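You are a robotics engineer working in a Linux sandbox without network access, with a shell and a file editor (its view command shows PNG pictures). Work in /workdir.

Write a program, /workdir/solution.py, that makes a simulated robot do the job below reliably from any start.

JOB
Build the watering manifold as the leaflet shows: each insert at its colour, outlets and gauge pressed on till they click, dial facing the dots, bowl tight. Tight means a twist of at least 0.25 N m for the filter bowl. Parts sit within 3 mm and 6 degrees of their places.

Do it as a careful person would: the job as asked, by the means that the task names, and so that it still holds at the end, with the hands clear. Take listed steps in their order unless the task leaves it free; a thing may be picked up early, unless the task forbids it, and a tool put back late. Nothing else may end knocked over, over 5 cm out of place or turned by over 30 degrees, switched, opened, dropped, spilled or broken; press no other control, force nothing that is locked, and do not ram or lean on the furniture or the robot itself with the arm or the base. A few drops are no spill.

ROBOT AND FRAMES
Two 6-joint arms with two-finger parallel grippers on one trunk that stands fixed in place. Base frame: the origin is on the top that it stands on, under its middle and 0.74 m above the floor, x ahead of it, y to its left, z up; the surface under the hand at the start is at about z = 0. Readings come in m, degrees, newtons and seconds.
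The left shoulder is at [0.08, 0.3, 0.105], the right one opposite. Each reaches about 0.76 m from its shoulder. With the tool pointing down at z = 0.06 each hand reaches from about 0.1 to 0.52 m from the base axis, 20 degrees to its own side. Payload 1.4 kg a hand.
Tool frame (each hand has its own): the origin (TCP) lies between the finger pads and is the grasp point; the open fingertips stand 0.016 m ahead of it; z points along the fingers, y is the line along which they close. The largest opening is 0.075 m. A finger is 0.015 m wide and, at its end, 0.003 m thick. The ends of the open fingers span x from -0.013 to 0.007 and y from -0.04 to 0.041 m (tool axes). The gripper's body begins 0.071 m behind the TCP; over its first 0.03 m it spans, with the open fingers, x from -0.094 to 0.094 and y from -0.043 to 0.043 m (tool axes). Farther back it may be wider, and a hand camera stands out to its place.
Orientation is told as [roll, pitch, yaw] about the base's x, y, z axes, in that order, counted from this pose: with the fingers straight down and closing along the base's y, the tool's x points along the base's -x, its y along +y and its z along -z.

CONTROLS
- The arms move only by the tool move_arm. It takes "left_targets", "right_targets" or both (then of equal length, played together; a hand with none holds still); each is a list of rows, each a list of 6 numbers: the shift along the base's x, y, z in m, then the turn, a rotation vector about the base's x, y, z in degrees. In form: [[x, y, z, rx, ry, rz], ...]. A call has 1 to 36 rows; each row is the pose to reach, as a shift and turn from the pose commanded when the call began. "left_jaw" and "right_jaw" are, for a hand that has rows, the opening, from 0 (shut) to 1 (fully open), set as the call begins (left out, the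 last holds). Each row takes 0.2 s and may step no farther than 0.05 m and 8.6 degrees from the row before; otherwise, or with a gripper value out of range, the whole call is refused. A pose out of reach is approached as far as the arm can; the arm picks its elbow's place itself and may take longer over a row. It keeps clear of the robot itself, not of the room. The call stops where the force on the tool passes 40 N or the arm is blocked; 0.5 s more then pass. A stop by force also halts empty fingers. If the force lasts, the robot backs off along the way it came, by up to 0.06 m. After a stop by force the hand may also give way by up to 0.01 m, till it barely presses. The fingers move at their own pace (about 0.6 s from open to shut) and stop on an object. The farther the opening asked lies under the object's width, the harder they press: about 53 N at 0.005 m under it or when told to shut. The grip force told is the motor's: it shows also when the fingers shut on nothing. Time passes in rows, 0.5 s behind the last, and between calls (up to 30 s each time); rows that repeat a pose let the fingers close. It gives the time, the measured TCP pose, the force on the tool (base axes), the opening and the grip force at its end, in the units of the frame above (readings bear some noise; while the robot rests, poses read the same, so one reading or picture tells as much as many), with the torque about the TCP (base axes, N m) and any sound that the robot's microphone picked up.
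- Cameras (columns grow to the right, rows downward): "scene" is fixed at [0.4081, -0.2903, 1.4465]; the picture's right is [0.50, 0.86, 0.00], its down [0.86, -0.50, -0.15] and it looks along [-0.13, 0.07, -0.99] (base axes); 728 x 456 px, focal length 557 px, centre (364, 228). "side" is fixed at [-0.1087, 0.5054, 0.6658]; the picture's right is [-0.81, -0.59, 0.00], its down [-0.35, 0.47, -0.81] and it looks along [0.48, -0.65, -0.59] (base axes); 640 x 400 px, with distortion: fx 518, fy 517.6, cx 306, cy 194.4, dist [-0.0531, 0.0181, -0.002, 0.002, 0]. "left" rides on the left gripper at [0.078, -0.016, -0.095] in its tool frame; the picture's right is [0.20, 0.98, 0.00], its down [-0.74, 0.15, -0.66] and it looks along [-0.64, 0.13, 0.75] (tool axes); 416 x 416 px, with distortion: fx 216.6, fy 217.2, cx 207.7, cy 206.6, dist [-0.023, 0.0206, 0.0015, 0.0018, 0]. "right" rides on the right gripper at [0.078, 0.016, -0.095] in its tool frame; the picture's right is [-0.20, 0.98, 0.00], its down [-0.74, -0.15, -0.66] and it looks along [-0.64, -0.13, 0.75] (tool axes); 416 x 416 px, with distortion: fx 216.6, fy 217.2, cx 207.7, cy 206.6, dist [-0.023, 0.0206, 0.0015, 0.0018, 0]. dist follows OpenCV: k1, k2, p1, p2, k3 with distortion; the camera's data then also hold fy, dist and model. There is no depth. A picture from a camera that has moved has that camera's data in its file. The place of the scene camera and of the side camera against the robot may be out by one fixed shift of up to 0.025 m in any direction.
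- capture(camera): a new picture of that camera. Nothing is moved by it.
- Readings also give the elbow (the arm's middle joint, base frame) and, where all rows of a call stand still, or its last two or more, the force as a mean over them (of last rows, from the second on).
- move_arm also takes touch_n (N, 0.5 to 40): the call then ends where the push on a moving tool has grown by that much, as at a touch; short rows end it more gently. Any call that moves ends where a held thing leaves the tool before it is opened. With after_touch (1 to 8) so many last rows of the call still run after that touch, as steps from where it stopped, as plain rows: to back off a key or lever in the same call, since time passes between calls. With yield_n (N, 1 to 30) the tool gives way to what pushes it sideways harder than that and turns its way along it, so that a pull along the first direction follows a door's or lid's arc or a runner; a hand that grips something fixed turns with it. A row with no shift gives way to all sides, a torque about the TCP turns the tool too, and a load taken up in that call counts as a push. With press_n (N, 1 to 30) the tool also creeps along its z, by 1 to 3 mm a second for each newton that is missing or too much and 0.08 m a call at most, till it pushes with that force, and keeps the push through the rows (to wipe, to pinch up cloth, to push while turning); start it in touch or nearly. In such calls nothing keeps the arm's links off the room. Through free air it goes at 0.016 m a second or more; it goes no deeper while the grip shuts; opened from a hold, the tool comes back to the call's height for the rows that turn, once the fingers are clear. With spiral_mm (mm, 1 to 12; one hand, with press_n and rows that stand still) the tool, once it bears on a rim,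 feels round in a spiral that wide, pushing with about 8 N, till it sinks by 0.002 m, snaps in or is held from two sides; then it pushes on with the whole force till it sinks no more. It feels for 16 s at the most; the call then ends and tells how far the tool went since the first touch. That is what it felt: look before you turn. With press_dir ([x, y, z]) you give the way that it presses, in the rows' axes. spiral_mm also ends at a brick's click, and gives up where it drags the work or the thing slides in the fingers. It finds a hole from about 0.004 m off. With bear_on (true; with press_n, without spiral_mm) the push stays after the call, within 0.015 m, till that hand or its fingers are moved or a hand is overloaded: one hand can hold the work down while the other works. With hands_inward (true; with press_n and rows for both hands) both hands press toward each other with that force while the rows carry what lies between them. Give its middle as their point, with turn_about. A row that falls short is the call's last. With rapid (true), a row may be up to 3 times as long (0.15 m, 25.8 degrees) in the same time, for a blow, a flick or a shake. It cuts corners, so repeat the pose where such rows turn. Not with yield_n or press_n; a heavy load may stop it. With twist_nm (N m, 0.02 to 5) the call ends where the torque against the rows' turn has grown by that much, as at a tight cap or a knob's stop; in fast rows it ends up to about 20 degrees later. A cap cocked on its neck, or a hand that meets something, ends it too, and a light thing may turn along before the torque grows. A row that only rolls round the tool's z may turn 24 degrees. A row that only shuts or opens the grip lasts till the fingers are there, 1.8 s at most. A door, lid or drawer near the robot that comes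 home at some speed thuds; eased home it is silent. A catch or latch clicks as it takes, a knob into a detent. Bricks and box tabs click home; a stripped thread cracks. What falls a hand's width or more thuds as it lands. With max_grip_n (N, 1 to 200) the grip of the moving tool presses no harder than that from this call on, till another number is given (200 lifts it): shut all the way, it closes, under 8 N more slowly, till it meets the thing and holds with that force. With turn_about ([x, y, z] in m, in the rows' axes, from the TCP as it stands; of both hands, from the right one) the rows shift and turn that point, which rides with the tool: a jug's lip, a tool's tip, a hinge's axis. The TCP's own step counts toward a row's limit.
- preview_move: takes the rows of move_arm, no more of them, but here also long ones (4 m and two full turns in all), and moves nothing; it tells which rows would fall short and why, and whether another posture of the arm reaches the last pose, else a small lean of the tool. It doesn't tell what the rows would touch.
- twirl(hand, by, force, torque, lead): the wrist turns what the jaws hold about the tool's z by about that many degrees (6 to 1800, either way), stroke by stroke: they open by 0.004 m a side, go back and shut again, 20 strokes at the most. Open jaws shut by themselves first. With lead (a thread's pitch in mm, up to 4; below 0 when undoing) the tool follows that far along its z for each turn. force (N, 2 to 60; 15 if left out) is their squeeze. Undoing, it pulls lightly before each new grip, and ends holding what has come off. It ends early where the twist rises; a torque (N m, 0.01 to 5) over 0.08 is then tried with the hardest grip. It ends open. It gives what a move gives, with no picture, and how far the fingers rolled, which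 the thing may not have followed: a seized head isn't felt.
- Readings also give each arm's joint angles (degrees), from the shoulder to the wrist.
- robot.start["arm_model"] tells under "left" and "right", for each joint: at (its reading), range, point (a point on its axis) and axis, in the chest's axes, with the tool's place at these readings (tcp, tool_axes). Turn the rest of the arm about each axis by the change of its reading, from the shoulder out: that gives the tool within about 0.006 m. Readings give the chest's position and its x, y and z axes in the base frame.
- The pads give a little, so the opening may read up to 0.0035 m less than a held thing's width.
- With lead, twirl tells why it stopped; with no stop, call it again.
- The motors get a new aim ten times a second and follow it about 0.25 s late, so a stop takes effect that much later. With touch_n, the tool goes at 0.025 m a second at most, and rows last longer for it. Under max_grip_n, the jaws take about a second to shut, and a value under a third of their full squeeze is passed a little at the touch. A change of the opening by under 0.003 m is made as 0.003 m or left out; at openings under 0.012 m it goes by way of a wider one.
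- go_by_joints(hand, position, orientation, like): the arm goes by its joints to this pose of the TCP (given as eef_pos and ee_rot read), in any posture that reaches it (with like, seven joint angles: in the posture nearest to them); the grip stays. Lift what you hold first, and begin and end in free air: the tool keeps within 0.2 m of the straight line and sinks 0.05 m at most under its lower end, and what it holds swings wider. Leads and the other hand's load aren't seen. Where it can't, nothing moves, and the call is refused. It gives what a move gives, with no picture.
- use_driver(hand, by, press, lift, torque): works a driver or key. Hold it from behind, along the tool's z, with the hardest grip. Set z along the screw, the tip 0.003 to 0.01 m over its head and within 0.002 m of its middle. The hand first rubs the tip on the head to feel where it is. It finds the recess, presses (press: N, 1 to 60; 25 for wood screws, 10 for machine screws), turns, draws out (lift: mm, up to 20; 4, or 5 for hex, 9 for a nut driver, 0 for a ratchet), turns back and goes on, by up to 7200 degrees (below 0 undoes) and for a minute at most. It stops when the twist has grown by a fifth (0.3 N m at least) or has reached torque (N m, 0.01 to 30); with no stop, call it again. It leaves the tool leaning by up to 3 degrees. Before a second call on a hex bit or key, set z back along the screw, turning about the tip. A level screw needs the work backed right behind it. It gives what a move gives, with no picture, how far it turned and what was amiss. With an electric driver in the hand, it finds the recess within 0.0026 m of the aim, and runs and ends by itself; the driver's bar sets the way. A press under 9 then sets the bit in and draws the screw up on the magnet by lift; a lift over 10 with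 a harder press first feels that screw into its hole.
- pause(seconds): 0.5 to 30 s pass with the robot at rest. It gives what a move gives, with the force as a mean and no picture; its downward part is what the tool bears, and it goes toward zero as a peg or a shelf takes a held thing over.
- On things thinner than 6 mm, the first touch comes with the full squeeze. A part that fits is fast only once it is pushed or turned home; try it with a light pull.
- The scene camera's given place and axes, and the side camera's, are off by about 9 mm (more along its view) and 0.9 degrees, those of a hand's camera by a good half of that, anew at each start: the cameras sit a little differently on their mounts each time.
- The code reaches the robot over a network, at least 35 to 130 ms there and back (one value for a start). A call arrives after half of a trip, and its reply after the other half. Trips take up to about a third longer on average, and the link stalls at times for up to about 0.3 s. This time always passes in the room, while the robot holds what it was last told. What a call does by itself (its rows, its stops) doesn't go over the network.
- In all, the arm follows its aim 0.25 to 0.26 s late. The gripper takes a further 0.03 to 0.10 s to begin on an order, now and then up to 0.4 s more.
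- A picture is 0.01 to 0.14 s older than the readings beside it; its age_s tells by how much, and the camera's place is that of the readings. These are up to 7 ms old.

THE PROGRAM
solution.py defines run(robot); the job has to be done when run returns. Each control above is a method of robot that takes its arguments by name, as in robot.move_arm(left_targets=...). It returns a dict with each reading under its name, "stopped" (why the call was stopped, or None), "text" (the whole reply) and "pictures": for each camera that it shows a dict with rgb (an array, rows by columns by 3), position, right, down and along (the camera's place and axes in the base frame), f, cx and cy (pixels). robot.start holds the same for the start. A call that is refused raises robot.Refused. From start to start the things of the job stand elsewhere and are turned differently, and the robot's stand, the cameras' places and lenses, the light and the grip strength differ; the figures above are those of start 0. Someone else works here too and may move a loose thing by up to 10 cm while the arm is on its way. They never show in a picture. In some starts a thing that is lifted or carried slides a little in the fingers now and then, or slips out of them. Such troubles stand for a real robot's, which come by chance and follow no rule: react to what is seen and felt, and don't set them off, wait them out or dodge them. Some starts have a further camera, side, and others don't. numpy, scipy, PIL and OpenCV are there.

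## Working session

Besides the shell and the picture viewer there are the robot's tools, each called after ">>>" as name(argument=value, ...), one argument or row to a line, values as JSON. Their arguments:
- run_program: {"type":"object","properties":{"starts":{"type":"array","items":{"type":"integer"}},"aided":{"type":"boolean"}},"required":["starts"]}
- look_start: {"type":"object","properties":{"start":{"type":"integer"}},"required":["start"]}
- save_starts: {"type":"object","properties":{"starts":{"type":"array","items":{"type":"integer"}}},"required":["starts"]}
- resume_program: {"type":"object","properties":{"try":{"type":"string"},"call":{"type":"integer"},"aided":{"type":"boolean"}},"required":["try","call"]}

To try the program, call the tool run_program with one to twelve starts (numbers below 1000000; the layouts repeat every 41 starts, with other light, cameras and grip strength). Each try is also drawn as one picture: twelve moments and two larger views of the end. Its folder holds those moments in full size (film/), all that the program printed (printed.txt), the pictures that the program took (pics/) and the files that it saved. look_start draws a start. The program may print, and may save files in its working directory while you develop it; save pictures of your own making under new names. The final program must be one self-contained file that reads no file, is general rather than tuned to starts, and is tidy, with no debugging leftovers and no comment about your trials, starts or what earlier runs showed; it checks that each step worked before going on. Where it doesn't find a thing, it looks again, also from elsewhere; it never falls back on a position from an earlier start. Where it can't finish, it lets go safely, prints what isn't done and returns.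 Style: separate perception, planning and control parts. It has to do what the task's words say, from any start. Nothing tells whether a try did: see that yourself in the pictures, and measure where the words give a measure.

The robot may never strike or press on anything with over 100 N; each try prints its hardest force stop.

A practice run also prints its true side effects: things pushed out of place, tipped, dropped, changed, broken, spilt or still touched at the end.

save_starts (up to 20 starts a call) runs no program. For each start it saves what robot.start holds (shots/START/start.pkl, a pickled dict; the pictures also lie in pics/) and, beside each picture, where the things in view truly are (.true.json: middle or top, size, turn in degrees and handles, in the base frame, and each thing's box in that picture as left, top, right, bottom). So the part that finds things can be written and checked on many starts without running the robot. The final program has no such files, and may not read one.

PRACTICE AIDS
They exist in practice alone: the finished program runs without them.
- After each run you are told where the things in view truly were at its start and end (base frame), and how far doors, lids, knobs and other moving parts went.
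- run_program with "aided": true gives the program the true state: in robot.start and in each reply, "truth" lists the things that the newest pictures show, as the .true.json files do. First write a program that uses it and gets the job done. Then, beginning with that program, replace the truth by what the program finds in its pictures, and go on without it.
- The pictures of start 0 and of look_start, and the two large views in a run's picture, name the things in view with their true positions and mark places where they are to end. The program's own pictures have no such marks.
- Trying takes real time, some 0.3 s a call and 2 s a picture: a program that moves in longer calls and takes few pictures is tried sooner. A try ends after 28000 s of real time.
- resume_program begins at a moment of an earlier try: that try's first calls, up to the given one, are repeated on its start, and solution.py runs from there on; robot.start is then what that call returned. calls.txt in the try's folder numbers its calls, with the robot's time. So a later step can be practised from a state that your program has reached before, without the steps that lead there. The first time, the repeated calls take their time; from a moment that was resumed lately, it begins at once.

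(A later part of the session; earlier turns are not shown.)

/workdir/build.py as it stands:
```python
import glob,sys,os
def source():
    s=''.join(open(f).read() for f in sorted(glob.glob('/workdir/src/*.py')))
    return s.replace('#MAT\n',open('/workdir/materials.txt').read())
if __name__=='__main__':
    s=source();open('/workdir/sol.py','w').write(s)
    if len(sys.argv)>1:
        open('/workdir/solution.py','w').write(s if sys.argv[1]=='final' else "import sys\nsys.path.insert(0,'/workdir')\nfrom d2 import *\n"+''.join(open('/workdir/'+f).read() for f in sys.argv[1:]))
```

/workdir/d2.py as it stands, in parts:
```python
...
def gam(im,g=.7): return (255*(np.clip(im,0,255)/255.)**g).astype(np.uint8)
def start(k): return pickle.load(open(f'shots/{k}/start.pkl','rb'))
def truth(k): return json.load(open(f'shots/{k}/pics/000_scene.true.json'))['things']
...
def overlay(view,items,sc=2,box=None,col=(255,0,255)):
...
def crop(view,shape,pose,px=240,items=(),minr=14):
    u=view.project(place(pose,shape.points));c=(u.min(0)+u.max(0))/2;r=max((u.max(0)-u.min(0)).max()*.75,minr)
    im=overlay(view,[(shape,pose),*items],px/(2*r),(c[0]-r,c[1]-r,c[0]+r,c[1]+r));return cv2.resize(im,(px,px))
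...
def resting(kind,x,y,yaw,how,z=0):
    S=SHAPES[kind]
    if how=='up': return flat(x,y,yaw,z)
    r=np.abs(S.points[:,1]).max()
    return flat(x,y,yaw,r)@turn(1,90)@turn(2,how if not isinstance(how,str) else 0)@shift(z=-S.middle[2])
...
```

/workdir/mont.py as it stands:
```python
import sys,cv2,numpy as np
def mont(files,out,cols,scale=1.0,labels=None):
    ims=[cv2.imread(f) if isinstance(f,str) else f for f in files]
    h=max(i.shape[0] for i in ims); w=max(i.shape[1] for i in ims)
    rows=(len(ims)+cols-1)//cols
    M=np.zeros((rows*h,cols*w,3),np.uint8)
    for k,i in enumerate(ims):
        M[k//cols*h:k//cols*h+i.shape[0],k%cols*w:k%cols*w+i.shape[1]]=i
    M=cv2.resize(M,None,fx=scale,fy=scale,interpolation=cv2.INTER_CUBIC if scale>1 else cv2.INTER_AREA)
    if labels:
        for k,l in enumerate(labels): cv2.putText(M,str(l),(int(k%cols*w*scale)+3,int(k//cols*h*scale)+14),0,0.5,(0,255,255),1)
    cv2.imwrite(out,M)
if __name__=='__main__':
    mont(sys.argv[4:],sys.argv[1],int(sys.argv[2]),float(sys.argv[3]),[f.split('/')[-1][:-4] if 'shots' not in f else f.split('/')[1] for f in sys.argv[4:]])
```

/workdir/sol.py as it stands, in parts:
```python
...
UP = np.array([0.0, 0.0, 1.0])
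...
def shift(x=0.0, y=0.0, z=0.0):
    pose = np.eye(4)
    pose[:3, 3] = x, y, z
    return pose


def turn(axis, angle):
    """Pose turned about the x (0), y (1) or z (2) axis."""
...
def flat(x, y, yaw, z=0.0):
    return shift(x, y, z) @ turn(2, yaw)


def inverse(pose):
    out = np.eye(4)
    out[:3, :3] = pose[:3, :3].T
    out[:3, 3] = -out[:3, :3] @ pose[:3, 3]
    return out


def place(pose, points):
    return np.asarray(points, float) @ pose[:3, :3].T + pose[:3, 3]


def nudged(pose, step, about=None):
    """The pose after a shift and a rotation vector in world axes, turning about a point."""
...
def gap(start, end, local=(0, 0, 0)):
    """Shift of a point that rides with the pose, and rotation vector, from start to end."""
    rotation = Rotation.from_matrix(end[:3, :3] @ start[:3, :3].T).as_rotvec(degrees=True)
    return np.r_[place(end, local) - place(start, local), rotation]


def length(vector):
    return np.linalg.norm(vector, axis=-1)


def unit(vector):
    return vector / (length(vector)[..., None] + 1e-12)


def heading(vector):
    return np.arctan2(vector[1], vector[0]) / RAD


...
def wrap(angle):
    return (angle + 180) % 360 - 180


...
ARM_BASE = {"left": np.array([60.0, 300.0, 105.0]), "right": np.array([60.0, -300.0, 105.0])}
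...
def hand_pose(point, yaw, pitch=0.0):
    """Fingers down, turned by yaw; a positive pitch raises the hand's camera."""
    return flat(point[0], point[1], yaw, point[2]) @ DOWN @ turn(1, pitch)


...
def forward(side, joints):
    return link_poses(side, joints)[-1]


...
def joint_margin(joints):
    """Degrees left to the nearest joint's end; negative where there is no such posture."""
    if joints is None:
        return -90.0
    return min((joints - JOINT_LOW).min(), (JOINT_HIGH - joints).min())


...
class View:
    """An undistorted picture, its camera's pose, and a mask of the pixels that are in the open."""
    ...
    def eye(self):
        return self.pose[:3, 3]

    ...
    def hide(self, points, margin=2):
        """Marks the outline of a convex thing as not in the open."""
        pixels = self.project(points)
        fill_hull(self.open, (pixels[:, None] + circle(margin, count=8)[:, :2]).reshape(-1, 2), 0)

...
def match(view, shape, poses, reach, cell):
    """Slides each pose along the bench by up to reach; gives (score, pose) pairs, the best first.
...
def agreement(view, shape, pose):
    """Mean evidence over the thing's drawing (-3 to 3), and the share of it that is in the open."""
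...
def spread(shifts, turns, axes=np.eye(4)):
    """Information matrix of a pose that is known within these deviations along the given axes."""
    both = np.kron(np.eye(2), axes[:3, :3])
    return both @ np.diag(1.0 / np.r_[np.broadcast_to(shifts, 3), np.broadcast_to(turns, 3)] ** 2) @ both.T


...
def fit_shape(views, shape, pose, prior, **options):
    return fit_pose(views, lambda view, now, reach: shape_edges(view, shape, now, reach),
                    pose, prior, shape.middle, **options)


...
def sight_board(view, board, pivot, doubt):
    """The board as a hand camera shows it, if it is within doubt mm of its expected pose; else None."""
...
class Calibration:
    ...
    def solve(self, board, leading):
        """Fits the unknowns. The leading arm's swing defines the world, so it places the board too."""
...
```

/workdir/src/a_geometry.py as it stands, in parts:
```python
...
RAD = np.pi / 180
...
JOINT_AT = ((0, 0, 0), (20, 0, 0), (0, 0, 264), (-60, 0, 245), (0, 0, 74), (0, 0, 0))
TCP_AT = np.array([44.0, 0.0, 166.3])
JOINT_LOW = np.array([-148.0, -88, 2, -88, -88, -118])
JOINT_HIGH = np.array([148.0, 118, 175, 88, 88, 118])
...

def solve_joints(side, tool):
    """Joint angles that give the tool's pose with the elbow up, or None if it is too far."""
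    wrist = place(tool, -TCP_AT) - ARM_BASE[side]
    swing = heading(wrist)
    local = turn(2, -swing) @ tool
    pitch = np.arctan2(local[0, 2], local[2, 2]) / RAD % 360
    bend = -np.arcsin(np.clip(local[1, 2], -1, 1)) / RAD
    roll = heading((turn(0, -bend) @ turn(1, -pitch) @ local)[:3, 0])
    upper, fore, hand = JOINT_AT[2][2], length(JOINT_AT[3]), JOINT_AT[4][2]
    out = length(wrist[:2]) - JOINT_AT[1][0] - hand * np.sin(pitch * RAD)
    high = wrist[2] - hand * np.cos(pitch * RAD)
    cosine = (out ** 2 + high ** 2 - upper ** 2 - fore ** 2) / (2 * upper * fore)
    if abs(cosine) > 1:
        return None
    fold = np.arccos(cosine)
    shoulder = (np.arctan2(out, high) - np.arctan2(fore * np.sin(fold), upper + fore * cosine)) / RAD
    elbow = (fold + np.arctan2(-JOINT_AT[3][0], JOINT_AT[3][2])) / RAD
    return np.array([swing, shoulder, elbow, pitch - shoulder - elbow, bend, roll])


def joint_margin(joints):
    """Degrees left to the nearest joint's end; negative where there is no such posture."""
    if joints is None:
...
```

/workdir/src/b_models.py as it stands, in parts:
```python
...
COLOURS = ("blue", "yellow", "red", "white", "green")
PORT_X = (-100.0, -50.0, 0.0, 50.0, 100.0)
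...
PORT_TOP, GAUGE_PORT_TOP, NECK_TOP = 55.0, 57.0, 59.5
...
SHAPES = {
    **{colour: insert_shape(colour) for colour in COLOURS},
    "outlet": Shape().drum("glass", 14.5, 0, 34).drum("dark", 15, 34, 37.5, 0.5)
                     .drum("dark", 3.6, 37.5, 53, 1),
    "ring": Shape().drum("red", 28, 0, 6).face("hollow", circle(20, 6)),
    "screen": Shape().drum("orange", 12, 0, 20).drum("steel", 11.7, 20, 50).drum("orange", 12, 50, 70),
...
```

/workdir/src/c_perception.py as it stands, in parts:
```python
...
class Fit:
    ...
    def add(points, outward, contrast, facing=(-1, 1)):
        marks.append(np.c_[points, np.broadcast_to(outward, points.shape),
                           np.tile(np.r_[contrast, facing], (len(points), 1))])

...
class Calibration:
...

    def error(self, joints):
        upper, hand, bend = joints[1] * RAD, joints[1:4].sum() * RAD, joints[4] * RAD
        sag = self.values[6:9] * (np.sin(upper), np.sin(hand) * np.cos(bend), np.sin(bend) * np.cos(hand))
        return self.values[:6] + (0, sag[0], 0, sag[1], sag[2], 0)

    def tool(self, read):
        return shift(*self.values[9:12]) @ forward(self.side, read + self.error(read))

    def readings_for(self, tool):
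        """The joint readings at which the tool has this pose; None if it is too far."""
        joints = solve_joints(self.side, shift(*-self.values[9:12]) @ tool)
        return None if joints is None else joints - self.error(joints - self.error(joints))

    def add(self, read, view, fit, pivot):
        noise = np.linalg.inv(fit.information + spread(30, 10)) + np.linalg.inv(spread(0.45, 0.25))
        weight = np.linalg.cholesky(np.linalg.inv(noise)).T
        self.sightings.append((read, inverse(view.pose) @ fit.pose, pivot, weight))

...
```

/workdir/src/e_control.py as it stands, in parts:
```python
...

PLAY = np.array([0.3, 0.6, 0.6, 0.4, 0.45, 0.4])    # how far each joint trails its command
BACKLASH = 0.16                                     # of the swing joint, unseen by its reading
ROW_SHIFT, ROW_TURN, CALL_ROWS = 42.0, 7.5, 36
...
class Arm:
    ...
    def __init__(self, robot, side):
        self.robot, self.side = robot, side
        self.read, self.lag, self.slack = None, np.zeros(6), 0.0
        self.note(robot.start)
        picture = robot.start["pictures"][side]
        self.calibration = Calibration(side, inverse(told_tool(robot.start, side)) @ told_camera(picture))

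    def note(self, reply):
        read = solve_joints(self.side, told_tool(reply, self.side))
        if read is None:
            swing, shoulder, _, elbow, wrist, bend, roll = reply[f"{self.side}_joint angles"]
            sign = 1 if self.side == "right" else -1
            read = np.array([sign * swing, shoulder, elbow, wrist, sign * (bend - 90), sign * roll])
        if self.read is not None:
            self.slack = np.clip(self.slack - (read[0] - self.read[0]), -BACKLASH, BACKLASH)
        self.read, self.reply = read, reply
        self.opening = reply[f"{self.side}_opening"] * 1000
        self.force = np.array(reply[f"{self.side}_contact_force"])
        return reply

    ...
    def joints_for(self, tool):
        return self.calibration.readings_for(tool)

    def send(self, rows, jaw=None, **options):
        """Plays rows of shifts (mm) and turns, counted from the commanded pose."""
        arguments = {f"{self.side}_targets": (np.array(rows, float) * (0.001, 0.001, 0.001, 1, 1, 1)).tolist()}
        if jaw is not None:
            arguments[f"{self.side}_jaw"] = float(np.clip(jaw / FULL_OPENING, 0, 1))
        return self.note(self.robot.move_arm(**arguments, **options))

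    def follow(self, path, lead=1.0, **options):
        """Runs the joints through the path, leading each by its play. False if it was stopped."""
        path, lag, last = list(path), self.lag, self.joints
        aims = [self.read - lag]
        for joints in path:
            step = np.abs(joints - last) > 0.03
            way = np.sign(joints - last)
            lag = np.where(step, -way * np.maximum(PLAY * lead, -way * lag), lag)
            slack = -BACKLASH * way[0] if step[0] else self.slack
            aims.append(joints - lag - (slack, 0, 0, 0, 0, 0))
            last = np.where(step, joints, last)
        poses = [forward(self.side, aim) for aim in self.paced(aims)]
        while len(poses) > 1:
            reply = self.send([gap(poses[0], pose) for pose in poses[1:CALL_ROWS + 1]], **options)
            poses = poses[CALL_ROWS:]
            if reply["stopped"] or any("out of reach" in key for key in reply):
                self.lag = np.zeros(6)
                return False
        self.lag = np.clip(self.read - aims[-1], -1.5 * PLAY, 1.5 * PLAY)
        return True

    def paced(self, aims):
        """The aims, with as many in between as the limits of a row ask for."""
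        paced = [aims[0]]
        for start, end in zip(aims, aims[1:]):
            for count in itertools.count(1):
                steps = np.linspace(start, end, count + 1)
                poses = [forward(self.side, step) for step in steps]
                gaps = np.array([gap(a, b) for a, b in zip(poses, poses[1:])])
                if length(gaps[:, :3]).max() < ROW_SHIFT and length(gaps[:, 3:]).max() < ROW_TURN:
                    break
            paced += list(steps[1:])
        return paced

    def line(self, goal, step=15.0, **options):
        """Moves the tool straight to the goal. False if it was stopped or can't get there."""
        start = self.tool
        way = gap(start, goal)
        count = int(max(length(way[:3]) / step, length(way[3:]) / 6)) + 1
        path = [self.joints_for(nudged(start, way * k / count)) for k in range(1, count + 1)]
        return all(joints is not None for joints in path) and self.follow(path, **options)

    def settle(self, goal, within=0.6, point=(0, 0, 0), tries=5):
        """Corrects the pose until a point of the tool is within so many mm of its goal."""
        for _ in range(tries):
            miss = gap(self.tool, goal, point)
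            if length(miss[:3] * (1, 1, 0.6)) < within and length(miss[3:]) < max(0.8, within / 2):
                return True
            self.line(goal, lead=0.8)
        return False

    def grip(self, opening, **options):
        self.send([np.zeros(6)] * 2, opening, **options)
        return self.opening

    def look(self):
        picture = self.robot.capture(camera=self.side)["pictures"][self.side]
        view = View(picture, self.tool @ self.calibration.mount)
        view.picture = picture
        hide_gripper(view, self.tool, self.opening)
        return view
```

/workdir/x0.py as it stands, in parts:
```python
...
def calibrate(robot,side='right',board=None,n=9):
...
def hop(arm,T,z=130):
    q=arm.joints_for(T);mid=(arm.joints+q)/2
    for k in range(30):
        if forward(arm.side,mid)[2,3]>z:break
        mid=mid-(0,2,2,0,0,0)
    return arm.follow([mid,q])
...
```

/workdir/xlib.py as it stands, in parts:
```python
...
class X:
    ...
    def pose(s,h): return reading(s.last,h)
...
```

View /workdir/v/a.png

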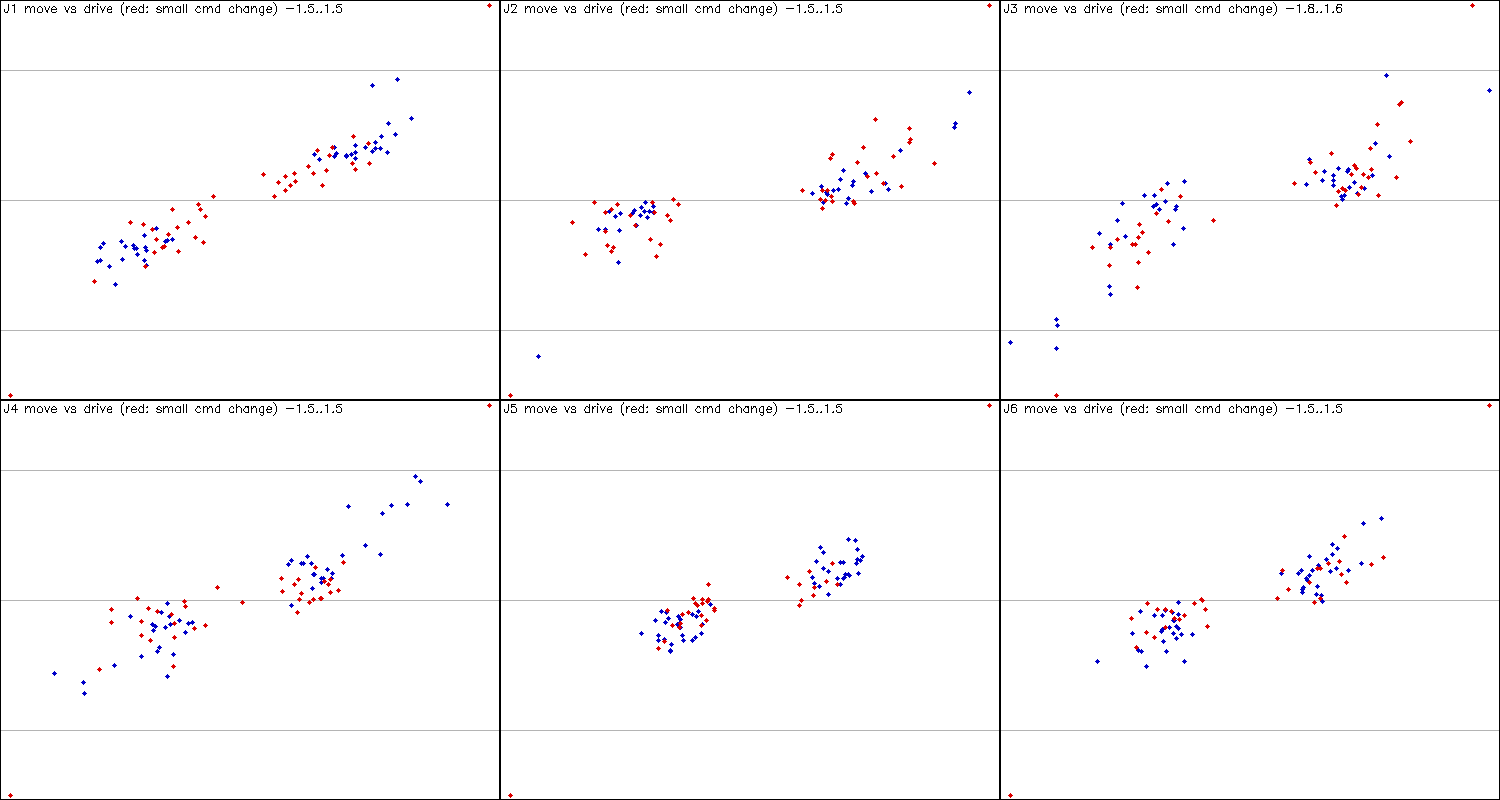

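```bash
cd /workdir && python3 - <<'EOF'
s=open('src/e_control.py').read()
a=s.index('    def follow(');b=s.index('    def paced(')
s=s[:a]+'''    def follow(self, path, **options):
        """Runs the joints through the path, leading each by its play. False if it was stopped."""
        steps = np.diff([self.joints, *path], axis=0)
        aims = [self.aim, *(path + PLAY * np.tanh(steps / 0.15))]
        poses = [forward(self.side, aim) for aim in self.paced(aims)]
        while len(poses) > 1:
            reply = self.send([gap(poses[0], pose) for pose in poses[1:CALL_ROWS + 1]], **options)
            poses = poses[CALL_ROWS:]
            if reply["stopped"] or any("out of reach" in key for key in reply):
                self.aim = self.read
                return False
        self.aim = aims[-1]
        return True

'''+s[b:]
a=s.index('    def settle(');b=s.index('    def grip(')
s=s[:a]+'''    def settle(self, goal, within=0.7, point=(0, 0, 0), tries=6):
        """Corrects the pose until a point of the tool is within so many mm of its goal."""
        weights = np.array([1, 1, 0.4, 0.7, 0.7, 0.4])
        for _ in range(tries):
            tool = self.tool
            miss = gap(tool, goal, point) * weights
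            if length(miss) < within:
                return True
            effect = np.array([gap(tool, self.calibration.tool(self.joints + 0.1 * step), point) * 10 * weights
                               for step in np.eye(6)])
            self.follow([self.joints + np.linalg.solve(effect @ effect.T + 0.2 * np.eye(6), effect @ miss)])
        return False

'''+s[b:]
s=s.replace("PLAY = np.array([0.3, 0.6, 0.6, 0.4, 0.45, 0.4])    ","PLAY = np.array([0.4, 0.5, 0.5, 0.25, 0.3, 0.3])    ")
s=s.replace("self.read, self.lag, self.slack = None, np.zeros(6), 0.0\n        self.note(robot.start)\n","self.read, self.slack = None, 0.0\n        self.note(robot.start)\n        self.aim = self.read\n")
open('src/e_control.py','w').write(s)
s=open('src/b_models.py').read()
open('src/b_models.py','w').write(s)
EOF
cat >> x0.py <<'EOF'
PIC=[0]
def show(v,items,tag):
    PIC[0]+=1;cv2.imwrite('p%02d_%s.png'%(PIC[0],tag),overlay(v,items,1.5));pickle.dump((v.picture,v.pose,items),open('p%02d_%s.pkl'%(PIC[0],tag),'wb'))
def radial(P,side='right'): return heading(np.asarray(P)-ARM_BASE[side])
def reachable(arm,P,yaw,pitch,m=3):
    for d in range(0,60,3):
        T=hand_pose(P,yaw,pitch);ax=np.cross(UP,unit((P-ARM_BASE[arm.side])*(1,1,0)));T=nudged(T,np.r_[0,0,0,-ax*d])
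        if joint_margin(arm.joints_for(T))>m: return T
def locate(arm,kind,c,lying,reach=30,z=0,spin=0):
    S=SHAPES[kind];v=arm.look()
    poses=[resting(kind,*c[:2],a,spin) for a in range(0,360,10)] if lying else [flat(*c[:2],0,z)]
    s,P=match(v,S,poses,reach,1)[0];f=fit_shape([v],S,P,spread((10,10,.7),(.3,.3,10)))
    print('locate',kind,place(f.pose,S.middle),f.support,np.round(agreement(v,S,f.pose),2));show(v,[(S,f.pose)],'find');return f.pose
def inhand(arm,kind,grip):
    S=SHAPES[kind];v=arm.look();T=arm.tool;f=fit_shape([v],S,T@grip,spread((2,.4,2),(1,4,1),T),reaches=(6,4,3,2,2))
    g=inverse(T)@f.pose;print('in hand',gap(grip,g,S.middle),f.support,'open',arm.opening);show(v,[(S,f.pose)],'hand');return g
def resight(arm,board,P,hide=None):
    v=arm.look()
    if hide is not None: v.hide(hide,4)
    f=sight_board(v,board,P,5)
    if f is None: print('no sight');return board
    print('sight',gap(board,f.pose,place(inverse(board),P)),f.support);return f.pose
def find(robot,name,k=0): return np.array([t for t in robot.start['truth'] if name in t['name']][k]['centre'])*1000+(-15,2,0)
def say(arm,tag): print(tag,'F',arm.force,'T',arm.reply[arm.side+'_ft_torque'],'open %.1f'%arm.opening,'t',arm.reply['t'])
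EOF
cat > x2.py <<'EOF'
def main(robot):
    arm,board=calibrate(robot);pickle.dump((arm.calibration,board,robot.n),open('cal.pkl','wb'))
    for colour,off,how in(('red',(0,0),'plain'),('yellow',(1.5,0),'plain'),('blue',(0,2.5),'spiral'),('white',(0,0),'touch'),('green',(0,0),'plain')):
        print('=====',colour,off,how,'call',robot.n);S=SHAPES[colour];c=find(robot,colour);pitch=0 if colour=='red' else -20 if colour!='green' else -25
        G=hand_pose((c[0],c[1],28),radial(c),pitch);A=shift(z=30)@G@shift(z=-30)
        hop(arm,reachable(arm,A[:3,3]+(0,0,40),radial(c),pitch));arm.line(A);arm.grip(36)
        P=locate(arm,colour,c,False);P[2,3]=0
        G=hand_pose(place(P,(0,0,17)),radial(c),pitch)@shift(z=-13)
        arm.line(G@shift(z=-22));arm.settle(G@shift(z=-22),1.2);arm.line(G);arm.settle(G,1.2);print('at',gap(G,arm.tool))
        arm.grip(0);say(arm,'grip');grip=inverse(arm.tool)@P;grip[1,3]=0;arm.line(shift(z=50)@arm.tool);grip=inhand(arm,colour,grip)
        X=PORT_X[COLOURS.index(colour)];port=place(board,(X,0,PORT_TOP))
        def goal(B,dz,o=(0,0)):
            part=B@shift(X+o[0],o[1],PORT_TOP+dz);T=part@inverse(grip);spin=wrap(radial(port)+180-heading(T[:,0]));return part@turn(2,spin)@inverse(grip)
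        hop(arm,goal(board,30),135);grip=inhand(arm,colour,grip);arm.line(goal(board,6));B=resight(arm,board,port,place(arm.tool@grip,S.points))
        n=robot.n;ok=arm.settle(goal(B,2.5,off),.7,grip[:3,3],8);print('settled',ok,robot.n-n,place(inverse(B),(arm.tool@grip)[:3,3])-(X,0,0))
        B=resight(arm,board,port,place(arm.tool@grip,S.points));where=lambda:place(inverse(B),(arm.tool@grip)[:3,3])-(X,0,0);print('foot',where())
        if how=='spiral':
            r=arm.send([np.zeros(6)]*2,press_n=8,spiral_mm=4,press_dir=[0,0,-1]);arm.aim=arm.read
        elif how=='touch': arm.line(goal(B,-16,off),3,touch_n=6)
        else:
            for dz in(-2,-7,-12,-16): arm.line(goal(B,dz,off),3);print(dz,'foot',where(),arm.force)
        print('foot',where());say(arm,'down');inhand(arm,colour,grip);arm.grip(30);arm.line(shift(z=30)@arm.tool)
        v=arm.look();f=fit_shape([v],S,B@shift(X,0,43),spread((1,1,5),2));show(v,[(S,f.pose)],'done');print('seat',place(inverse(B),f.pose[:3,3])-(X,0,0),f.support)
EOF
python3 build.py x0.py x2.py
```

```text
(no output)
```

>>> run_program(
  starts=[1],
  aided=true,
)

```text
start 1: the program ran to its end; ended at 177 s after 173 calls; force stops 0; side effects: none; picture: runs/011_start1/film.png
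truly, at the start (base frame, m): blue flow insert middle [0.513, -0.472, 0.014], turned 49.0 degrees; yellow flow insert middle [0.496, -0.32, 0.014], turned -135.0 degrees; red flow insert middle [0.397, -0.519, 0.014], turned -115.0 degrees; white flow insert middle [0.492, -0.372, 0.014], turned 48.0 degrees; green flow insert middle [0.539, -0.399, 0.014], turned 149.0 degrees; filter screen middle [0.44, 0.058, 0.035], turned 151.0 degrees; seal ring middle [0.241, -0.057, 0.011], turned -85.0 degrees; barbed outlet middle [0.318, -0.57, 0.015], turned -53.0 degrees; barbed outlet middle [0.304, -0.639, 0.015], turned 57.0 degrees; barbed outlet middle [0.368, -0.584, 0.027], turned -93.0 degrees; barbed outlet middle [0.483, -0.651, 0.015], turned -102.0 degrees; barbed outlet middle [0.508, -0.546, 0.027], turned -123.0 degrees; filter bowl middle [0.474, 0.002, 0.025], turned 81.0 degrees; pressure gauge middle [0.491, -0.108, 0.01], turned 5.0 degrees; tool case middle [0.47, 0.22, 0.058], turned 179.0 degrees; insert strip middle [0.44, -0.44, 0.009], turned -90.0 degrees
truly, at the end (base frame, m): blue flow insert middle [0.342, -0.274, 0.063], turned 76.0 degrees; yellow flow insert middle [0.343, -0.325, 0.064], turned -138.0 degrees; red flow insert middle [0.342, -0.375, 0.064], turned -96.0 degrees; white flow insert middle [0.398, -0.437, 0.008], turned -151.0 degrees; green flow insert middle [0.342, -0.475, 0.066], turned 128.0 degrees; filter screen middle [0.44, 0.058, 0.035], turned 151.0 degrees; seal ring middle [0.241, -0.057, 0.011], turned -85.0 degrees; barbed outlet middle [0.318, -0.57, 0.015], turned -53.0 degrees; barbed outlet middle [0.304, -0.639, 0.015], turned 57.0 degrees; barbed outlet middle [0.368, -0.584, 0.027], turned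 -93.0 degrees; barbed outlet middle [0.483, -0.651, 0.015], turned -102.0 degrees; barbed outlet middle [0.508, -0.546, 0.027], turned -123.0 degrees; filter bowl middle [0.474, 0.002, 0.025], turned 81.0 degrees; pressure gauge middle [0.491, -0.108, 0.01], turned 5.0 degrees; insert strip middle [0.44, -0.44, 0.009], turned -90.0 degrees; tool case middle [0.47, 0.22, 0.058], turned 179.0 degrees
```

```bash
cd /workdir && tail -n +11 runs/011_start1/out.txt | cut -c1-420
```

```text
cal [ 0.   -0.11  0.55  2.65 -0.21  2.57  0.15  1.04  0.38 -0.    0.   -0.13  1.01  0.01 -1.17 -0.26  0.04  0.05] [ 328.33 -373.94] -90.2381831608587 t 28.1
===== red (0, 0) plain call 18
locate red [ 383.89 -517.98   13.75] 45.0 [2.71 1.07]
at [-0.79 -0.17  0.79 -0.02  0.05 -0.06]
grip F [ 0.6 -0.2  2. ] T [0.05, 0.04, -0.02] open 15.5 t 39.4
in hand [-0.41  0.1   0.71  0.1  -1.61  0.01] 22.0 open 15.5
in hand [ 0.33  0.07 -0.35 -0.01  0.38 -0.01] 20.0 open 15.5
sight [ 0.43  0.3   0.24 -0.19  0.64  0.11] 265.0
settled False 8 [-0.55 -0.45 57.59]
sight [-0.31  0.45  0.22 -0.17  0.77  0.12] 263.0
foot [-0.4   0.28 57.62]
-2 foot [-0.62 -0.65 53.67] [ 2.  -1.1  1.6]
-7 foot [-0.35  0.59 52.65] [1.5 0.2 4.7]
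-12 foot [ 0.02  0.8  49.81] [ 1.  -0.5  7. ]
-16 foot [ 0.03  0.82 48.27] [ 3.  -1.1 10.3]
foot [ 0.03  0.82 48.27]
down F [ 3.  -1.1 10.3] T [0.01, 0.04, 0.0] open 15.5 t 55.0
in hand [-0.28  0.22  0.79 -0.19  2.92  0.01] 17.0 open 15.5
seat [-0.44 -0.13 49.2 ] 44.0
===== yellow (1.5, 0) plain call 50
locate yellow [ 481.24 -318.87   13.56] 46.0 [2.92 1.05]
at [-0.3   1.07  0.03  0.03 -0.16 -0.06]
grip F [-0.8  0.1  1.7] T [0.01, -0.02, 0.0] open 15.7 t 69.5
in hand [-0.52  0.31  1.67 -0.34 -2.92  0.11] 28.0 open 15.7
in hand [ 0.33 -0.03 -0.33  0.06  0.37 -0.03] 28.0 open 15.7
sight [-0.47  1.3   0.38  0.01  0.22  0.23] 243.0
settled True 1 [ 2.05 -0.25 57.38]
sight [-0.92  0.54  0.06  0.04  0.18  0.16] 236.0
foot [ 1.3  0.2 57.7]
-2 foot [ 1.06  0.48 53.08] [-1.   0.5  1.5]
-7 foot [ 1.04  0.69 52.56] [-0.2  0.   7.4]
-12 foot [ 0.63  0.46 52.43] [-1.1  0.  10.2]
-16 foot [ 0.62  1.1  48.69] [-1.5  1.1  9.6]
foot [ 0.62  1.1  48.69]
down F [-1.5  1.1  9.6] T [0.02, 0.12, -0.03] open 15.7 t 79.9
in hand [-0.66  0.04  0.56 -0.01 -2.78 -0.  ] 21.0 open 15.7
seat [ 0.31  0.81 50.65] 42.0
===== blue (0, 2.5) spiral call 79
locate blue [ 500.05 -470.72   13.59] 51.0 [2.84 1.06]
at [ 0.46  0.08  1.79 -0.04 -0.23  0.02]
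grip F [ 0.1 -0.5  2.8] T [0.02, 0.05, 0.03] open 15.5 t 92.1
in hand [ 0.59  0.2   0.88 -0.03 -1.83 -0.  ] 34.0 open 15.5
in hand [ 0.08  0.07 -0.1   0.11 -0.48 -0.03] 33.0 open 15.5
sight [-1.44  0.56  0.33  0.07 -0.38  0.13] 168.0
settled True 2 [ 0.47  2.69 57.44]
sight [-1.11  0.96  0.8   0.14 -0.32  0.22] 161.0
foot [ 0.88  2.35 56.97]
    # 99 move_arm {'the right tool went since the first touch': [-0.0007, 0.0018, -0.0052]}
foot [-0.63  1.87 45.82]
down F [-6.7 -3.2 11.2] T [-0.02, 0.13, 0.05] open 15.5 t 116.2
in hand [-0.79 -0.1   0.46  0.24 -6.45 -0.04] 25.0 open 15.5
seat [-0.47  0.9  47.27] 39.0
===== white (0, 0) touch call 103
locate white [ 477.36 -370.89   13.56] 51.0 [2.26 1.06]
at [  3.87   3.47 -10.3    1.37   0.47  -0.17]
grip F [ 2.2 -1.5  2.6] T [-0.04, 0.05, 0.01] open 15.8 t 135.4
in hand [-0. -0. -0. -0. -0.  0.] 0.0 open 15.7
in hand [-4.55  0.03  0.52 -0.19 -8.67  0.05] 12.0 open 15.7
sight [-0.4  -0.2  -0.06  0.04  0.43  0.08] 131.0
settled False 8 [-8.66 12.93 55.25]
sight [-0.32 -0.37  0.27  0.05  0.38  0.11] 131.0
foot [-8.82 12.85 54.9 ]
    # 138 move_arm {'stopped': "stopped in row 1 (right hand): the force on the tool changed by as much as was asked; the commanded pose now lies on the row's line, as far along as the tool got"}
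foot [-9.12 12.87 55.38]
down F [-1.2 -0.1  1.7] T [-0.02, 0.04, 0.01] open 15.7 t 147.4
in hand [-1.17 -0.03  0.83  0.04 -4.25 -0.01] 10.0 open 15.7
seat [ 0.12  0.18 46.78] 8.0
===== green (0, 0) plain call 142
locate green [ 524.33 -396.65   13.45] 52.0 [2.86 1.05]
at [-0.94  0.18 -2.08  0.18  0.5   0.06]
grip F [-0.4 -0.6  0.5] T [0.0, 0.04, 0.02] open 15.7 t 163.3
in hand [-0.9   0.1   0.69 -0.09 -1.34  0.06] 23.0 open 15.7
in hand [-0.15  0.05  0.31  0.04  0.24 -0.01] 26.0 open 15.7
sight [ 0.03  0.92  0.92 -0.02  0.16  0.07] 93.0
settled True 2 [-0.16 -0.29 56.69]
sight [ 0.23  0.53  0.76 -0.06  0.34  0.05] 91.0
foot [-0.55 -0.5  56.85]
-2 foot [-0.16 -0.7  53.14] [ 0.3 -0.4  0.7]
-7 foot [-0.1   0.16 52.12] [-1.1 -0.3  4.4]
-12 foot [ 0.85  1.08 50.28] [-0.8  0.1  5.9]
-16 foot [ 0.81  1.05 49.54] [-1.5 -0.1  8.8]
foot [ 0.81  1.05 49.54]
down F [-1.5 -0.1  8.8] T [0.08, 0.04, 0.03] open 15.7 t 174.3
in hand [ 0.16 -0.11 -0.12  0.09 -0.38 -0.03] 22.0 open 15.7
seat [ 0.06 -0.13 42.88] 18.0
```

```bash
cd /workdir && python3 -c "
from d2 import *
import glob
L=pickle.load(open('runs/011_start1/calls.pkl','rb'));print([l for l in L[98][2]['text'].split('\n') if not l.startswith(('left_','right_','chest'))])
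fs=sorted(glob.glob('runs/011_start1/p??_*.pkl'));ims=[]
for f in fs:
    p,pose,items=pickle.load(open(f,'rb'));v=View(p,pose);ims.append(crop(v,*items[0],260,minr=30))
mont(ims[:15]+ims[20:],'v/a.png',5)
"
```

```text
['t: 116.2', "right joints allow a turn about the tool's z of: [120.0, -120.0]", 'the right tool went since the first touch: [-0.0007, 0.0018, -0.0052]']
```

View /workdir/v/a.png

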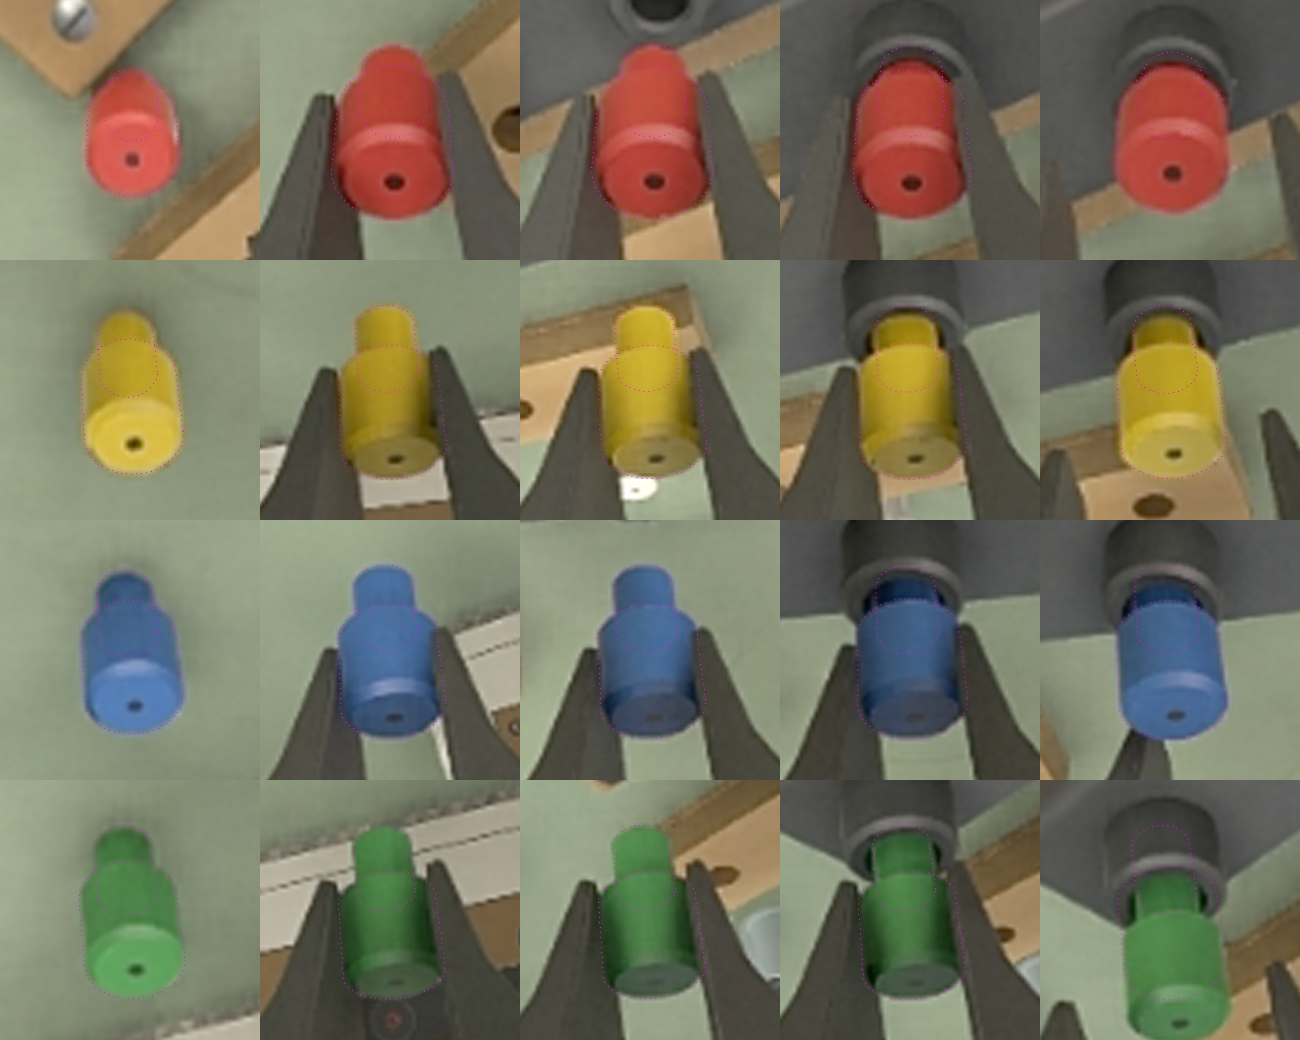

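```bash
cd /workdir
python3 - <<'EOF'
s=open('src/a_geometry.py').read()
a=s.index('def solve_joints(')
s=s[:a]+'''def solve_joints(side, tool):
    """Joint angles for one tool pose or a stack of them, with the elbow up; NaN where it is too far."""
    wrist = tool[..., :3, 3] - tool[..., :3, :3] @ TCP_AT - ARM_BASE[side]
    swing = np.arctan2(wrist[..., 1], wrist[..., 0])
    across = np.cos(swing)[..., None] * tool[..., 1, :3] - np.sin(swing)[..., None] * tool[..., 0, :3]
    outward = np.cos(swing) * tool[..., 0, 2] + np.sin(swing) * tool[..., 1, 2]
    pitch = np.arctan2(outward, tool[..., 2, 2]) % (2 * np.pi)
    bend, roll = -np.arcsin(np.clip(across[..., 2], -1, 1)), np.arctan2(across[..., 0], across[..., 1])
    upper, fore, hand = JOINT_AT[2][2], length(JOINT_AT[3]), JOINT_AT[4][2]
    out = length(wrist[..., :2]) - JOINT_AT[1][0] - hand * np.sin(pitch)
    high = wrist[..., 2] - hand * np.cos(pitch)
    cosine = (out ** 2 + high ** 2 - upper ** 2 - fore ** 2) / (2 * upper * fore)
    fold = np.arccos(np.where(np.abs(cosine) <= 1, cosine, np.nan))
    shoulder = np.arctan2(out, high) - np.arctan2(fore * np.sin(fold), upper + fore * cosine)
    elbow = fold + np.arctan2(-JOINT_AT[3][0], JOINT_AT[3][2])
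    return np.stack([swing, shoulder, elbow, pitch - shoulder - elbow, bend, roll], -1) / RAD


def joint_margin(joints):
    """Degrees left to the nearest joint's end; negative where there is no such posture."""
    return np.nan_to_num(np.minimum(joints - JOINT_LOW, JOINT_HIGH - joints).min(-1), nan=-90)
'''
open('src/a_geometry.py','w').write(s)
s=open('src/c_perception.py').read()
a=s.index('    def error(self, joints)');b=s.index('    def add(self, read')
s=s[:a]+'''    def error(self, joints):
        upper, hand, bend = joints[..., 1] * RAD, joints[..., 1:4].sum(-1) * RAD, joints[..., 4] * RAD
        load = np.stack([np.sin(upper), np.sin(hand) * np.cos(bend), np.sin(bend) * np.cos(hand)], -1)
        return self.values[:6] + load * self.values[6:9] @ np.eye(6)[[1, 3, 4]]

    def tool(self, read):
        return shift(*self.values[9:12]) @ forward(self.side, read + self.error(read))

    def readings_for(self, tool):
        """The joint readings at which the tool has this pose."""
        joints = solve_joints(self.side, shift(*-self.values[9:12]) @ tool)
        return joints - self.error(joints - self.error(joints))

'''+s[b:]
open('src/c_perception.py','w').write(s)
s=open('src/e_control.py').read()
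s=s.replace("if read is None:\n","if np.isnan(read).any():\n").replace("return all(joints is not None for joints in path) and self.follow(path, **options)","return joint_margin(np.array(path)).min() > -2 and self.follow(path, **options)")
open('src/e_control.py','w').write(s)
EOF
python3 build.py; python3 -c "
from d2 import *
rng=np.random.default_rng(0);Q=rng.uniform([-80,-30,40,-40,-60,-110],[80,60,130,85,60,110],(200,6));T=np.array([forward('right',q) for q in Q]);print(np.median(np.abs(solve_joints('right',T)-Q).max(1)),(np.abs(solve_joints('right',T)-Q).max(1)>.01).sum(),solve_joints('right',T[0])-Q[0])
ims=[]
for k in (0,13,23,36,14,3):
    im=gam(start(k)['pictures']['scene']['rgb'][...,::-1]);ims.append(im)
    print(k,[(t['name'][-8:],t['centre'],t['tilt'],t['foot_top_z']) for t in truth(k) if 10<t['tilt']<85 or t['tilt']>95])
mont(ims,'v/a.png',2,1.1)
"
```

```text
2.1316282072803006e-14 1 [ 0.  0. -0.  0. -0. -0.]
0 [('re gauge', [0.577, -0.207, 0.017], 67, [-0.016, 0.051])]
13 [('re gauge', [0.397, -0.186, 0.019], 101, [-0.004, 0.041])]
23 [('re gauge', [0.406, -0.034, 0.016], 100, [-0.002, 0.033])]
36 [('w insert', [0.396, -0.468, 0.014], 36, [-0.004, 0.031])]
14 []
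3 []
```

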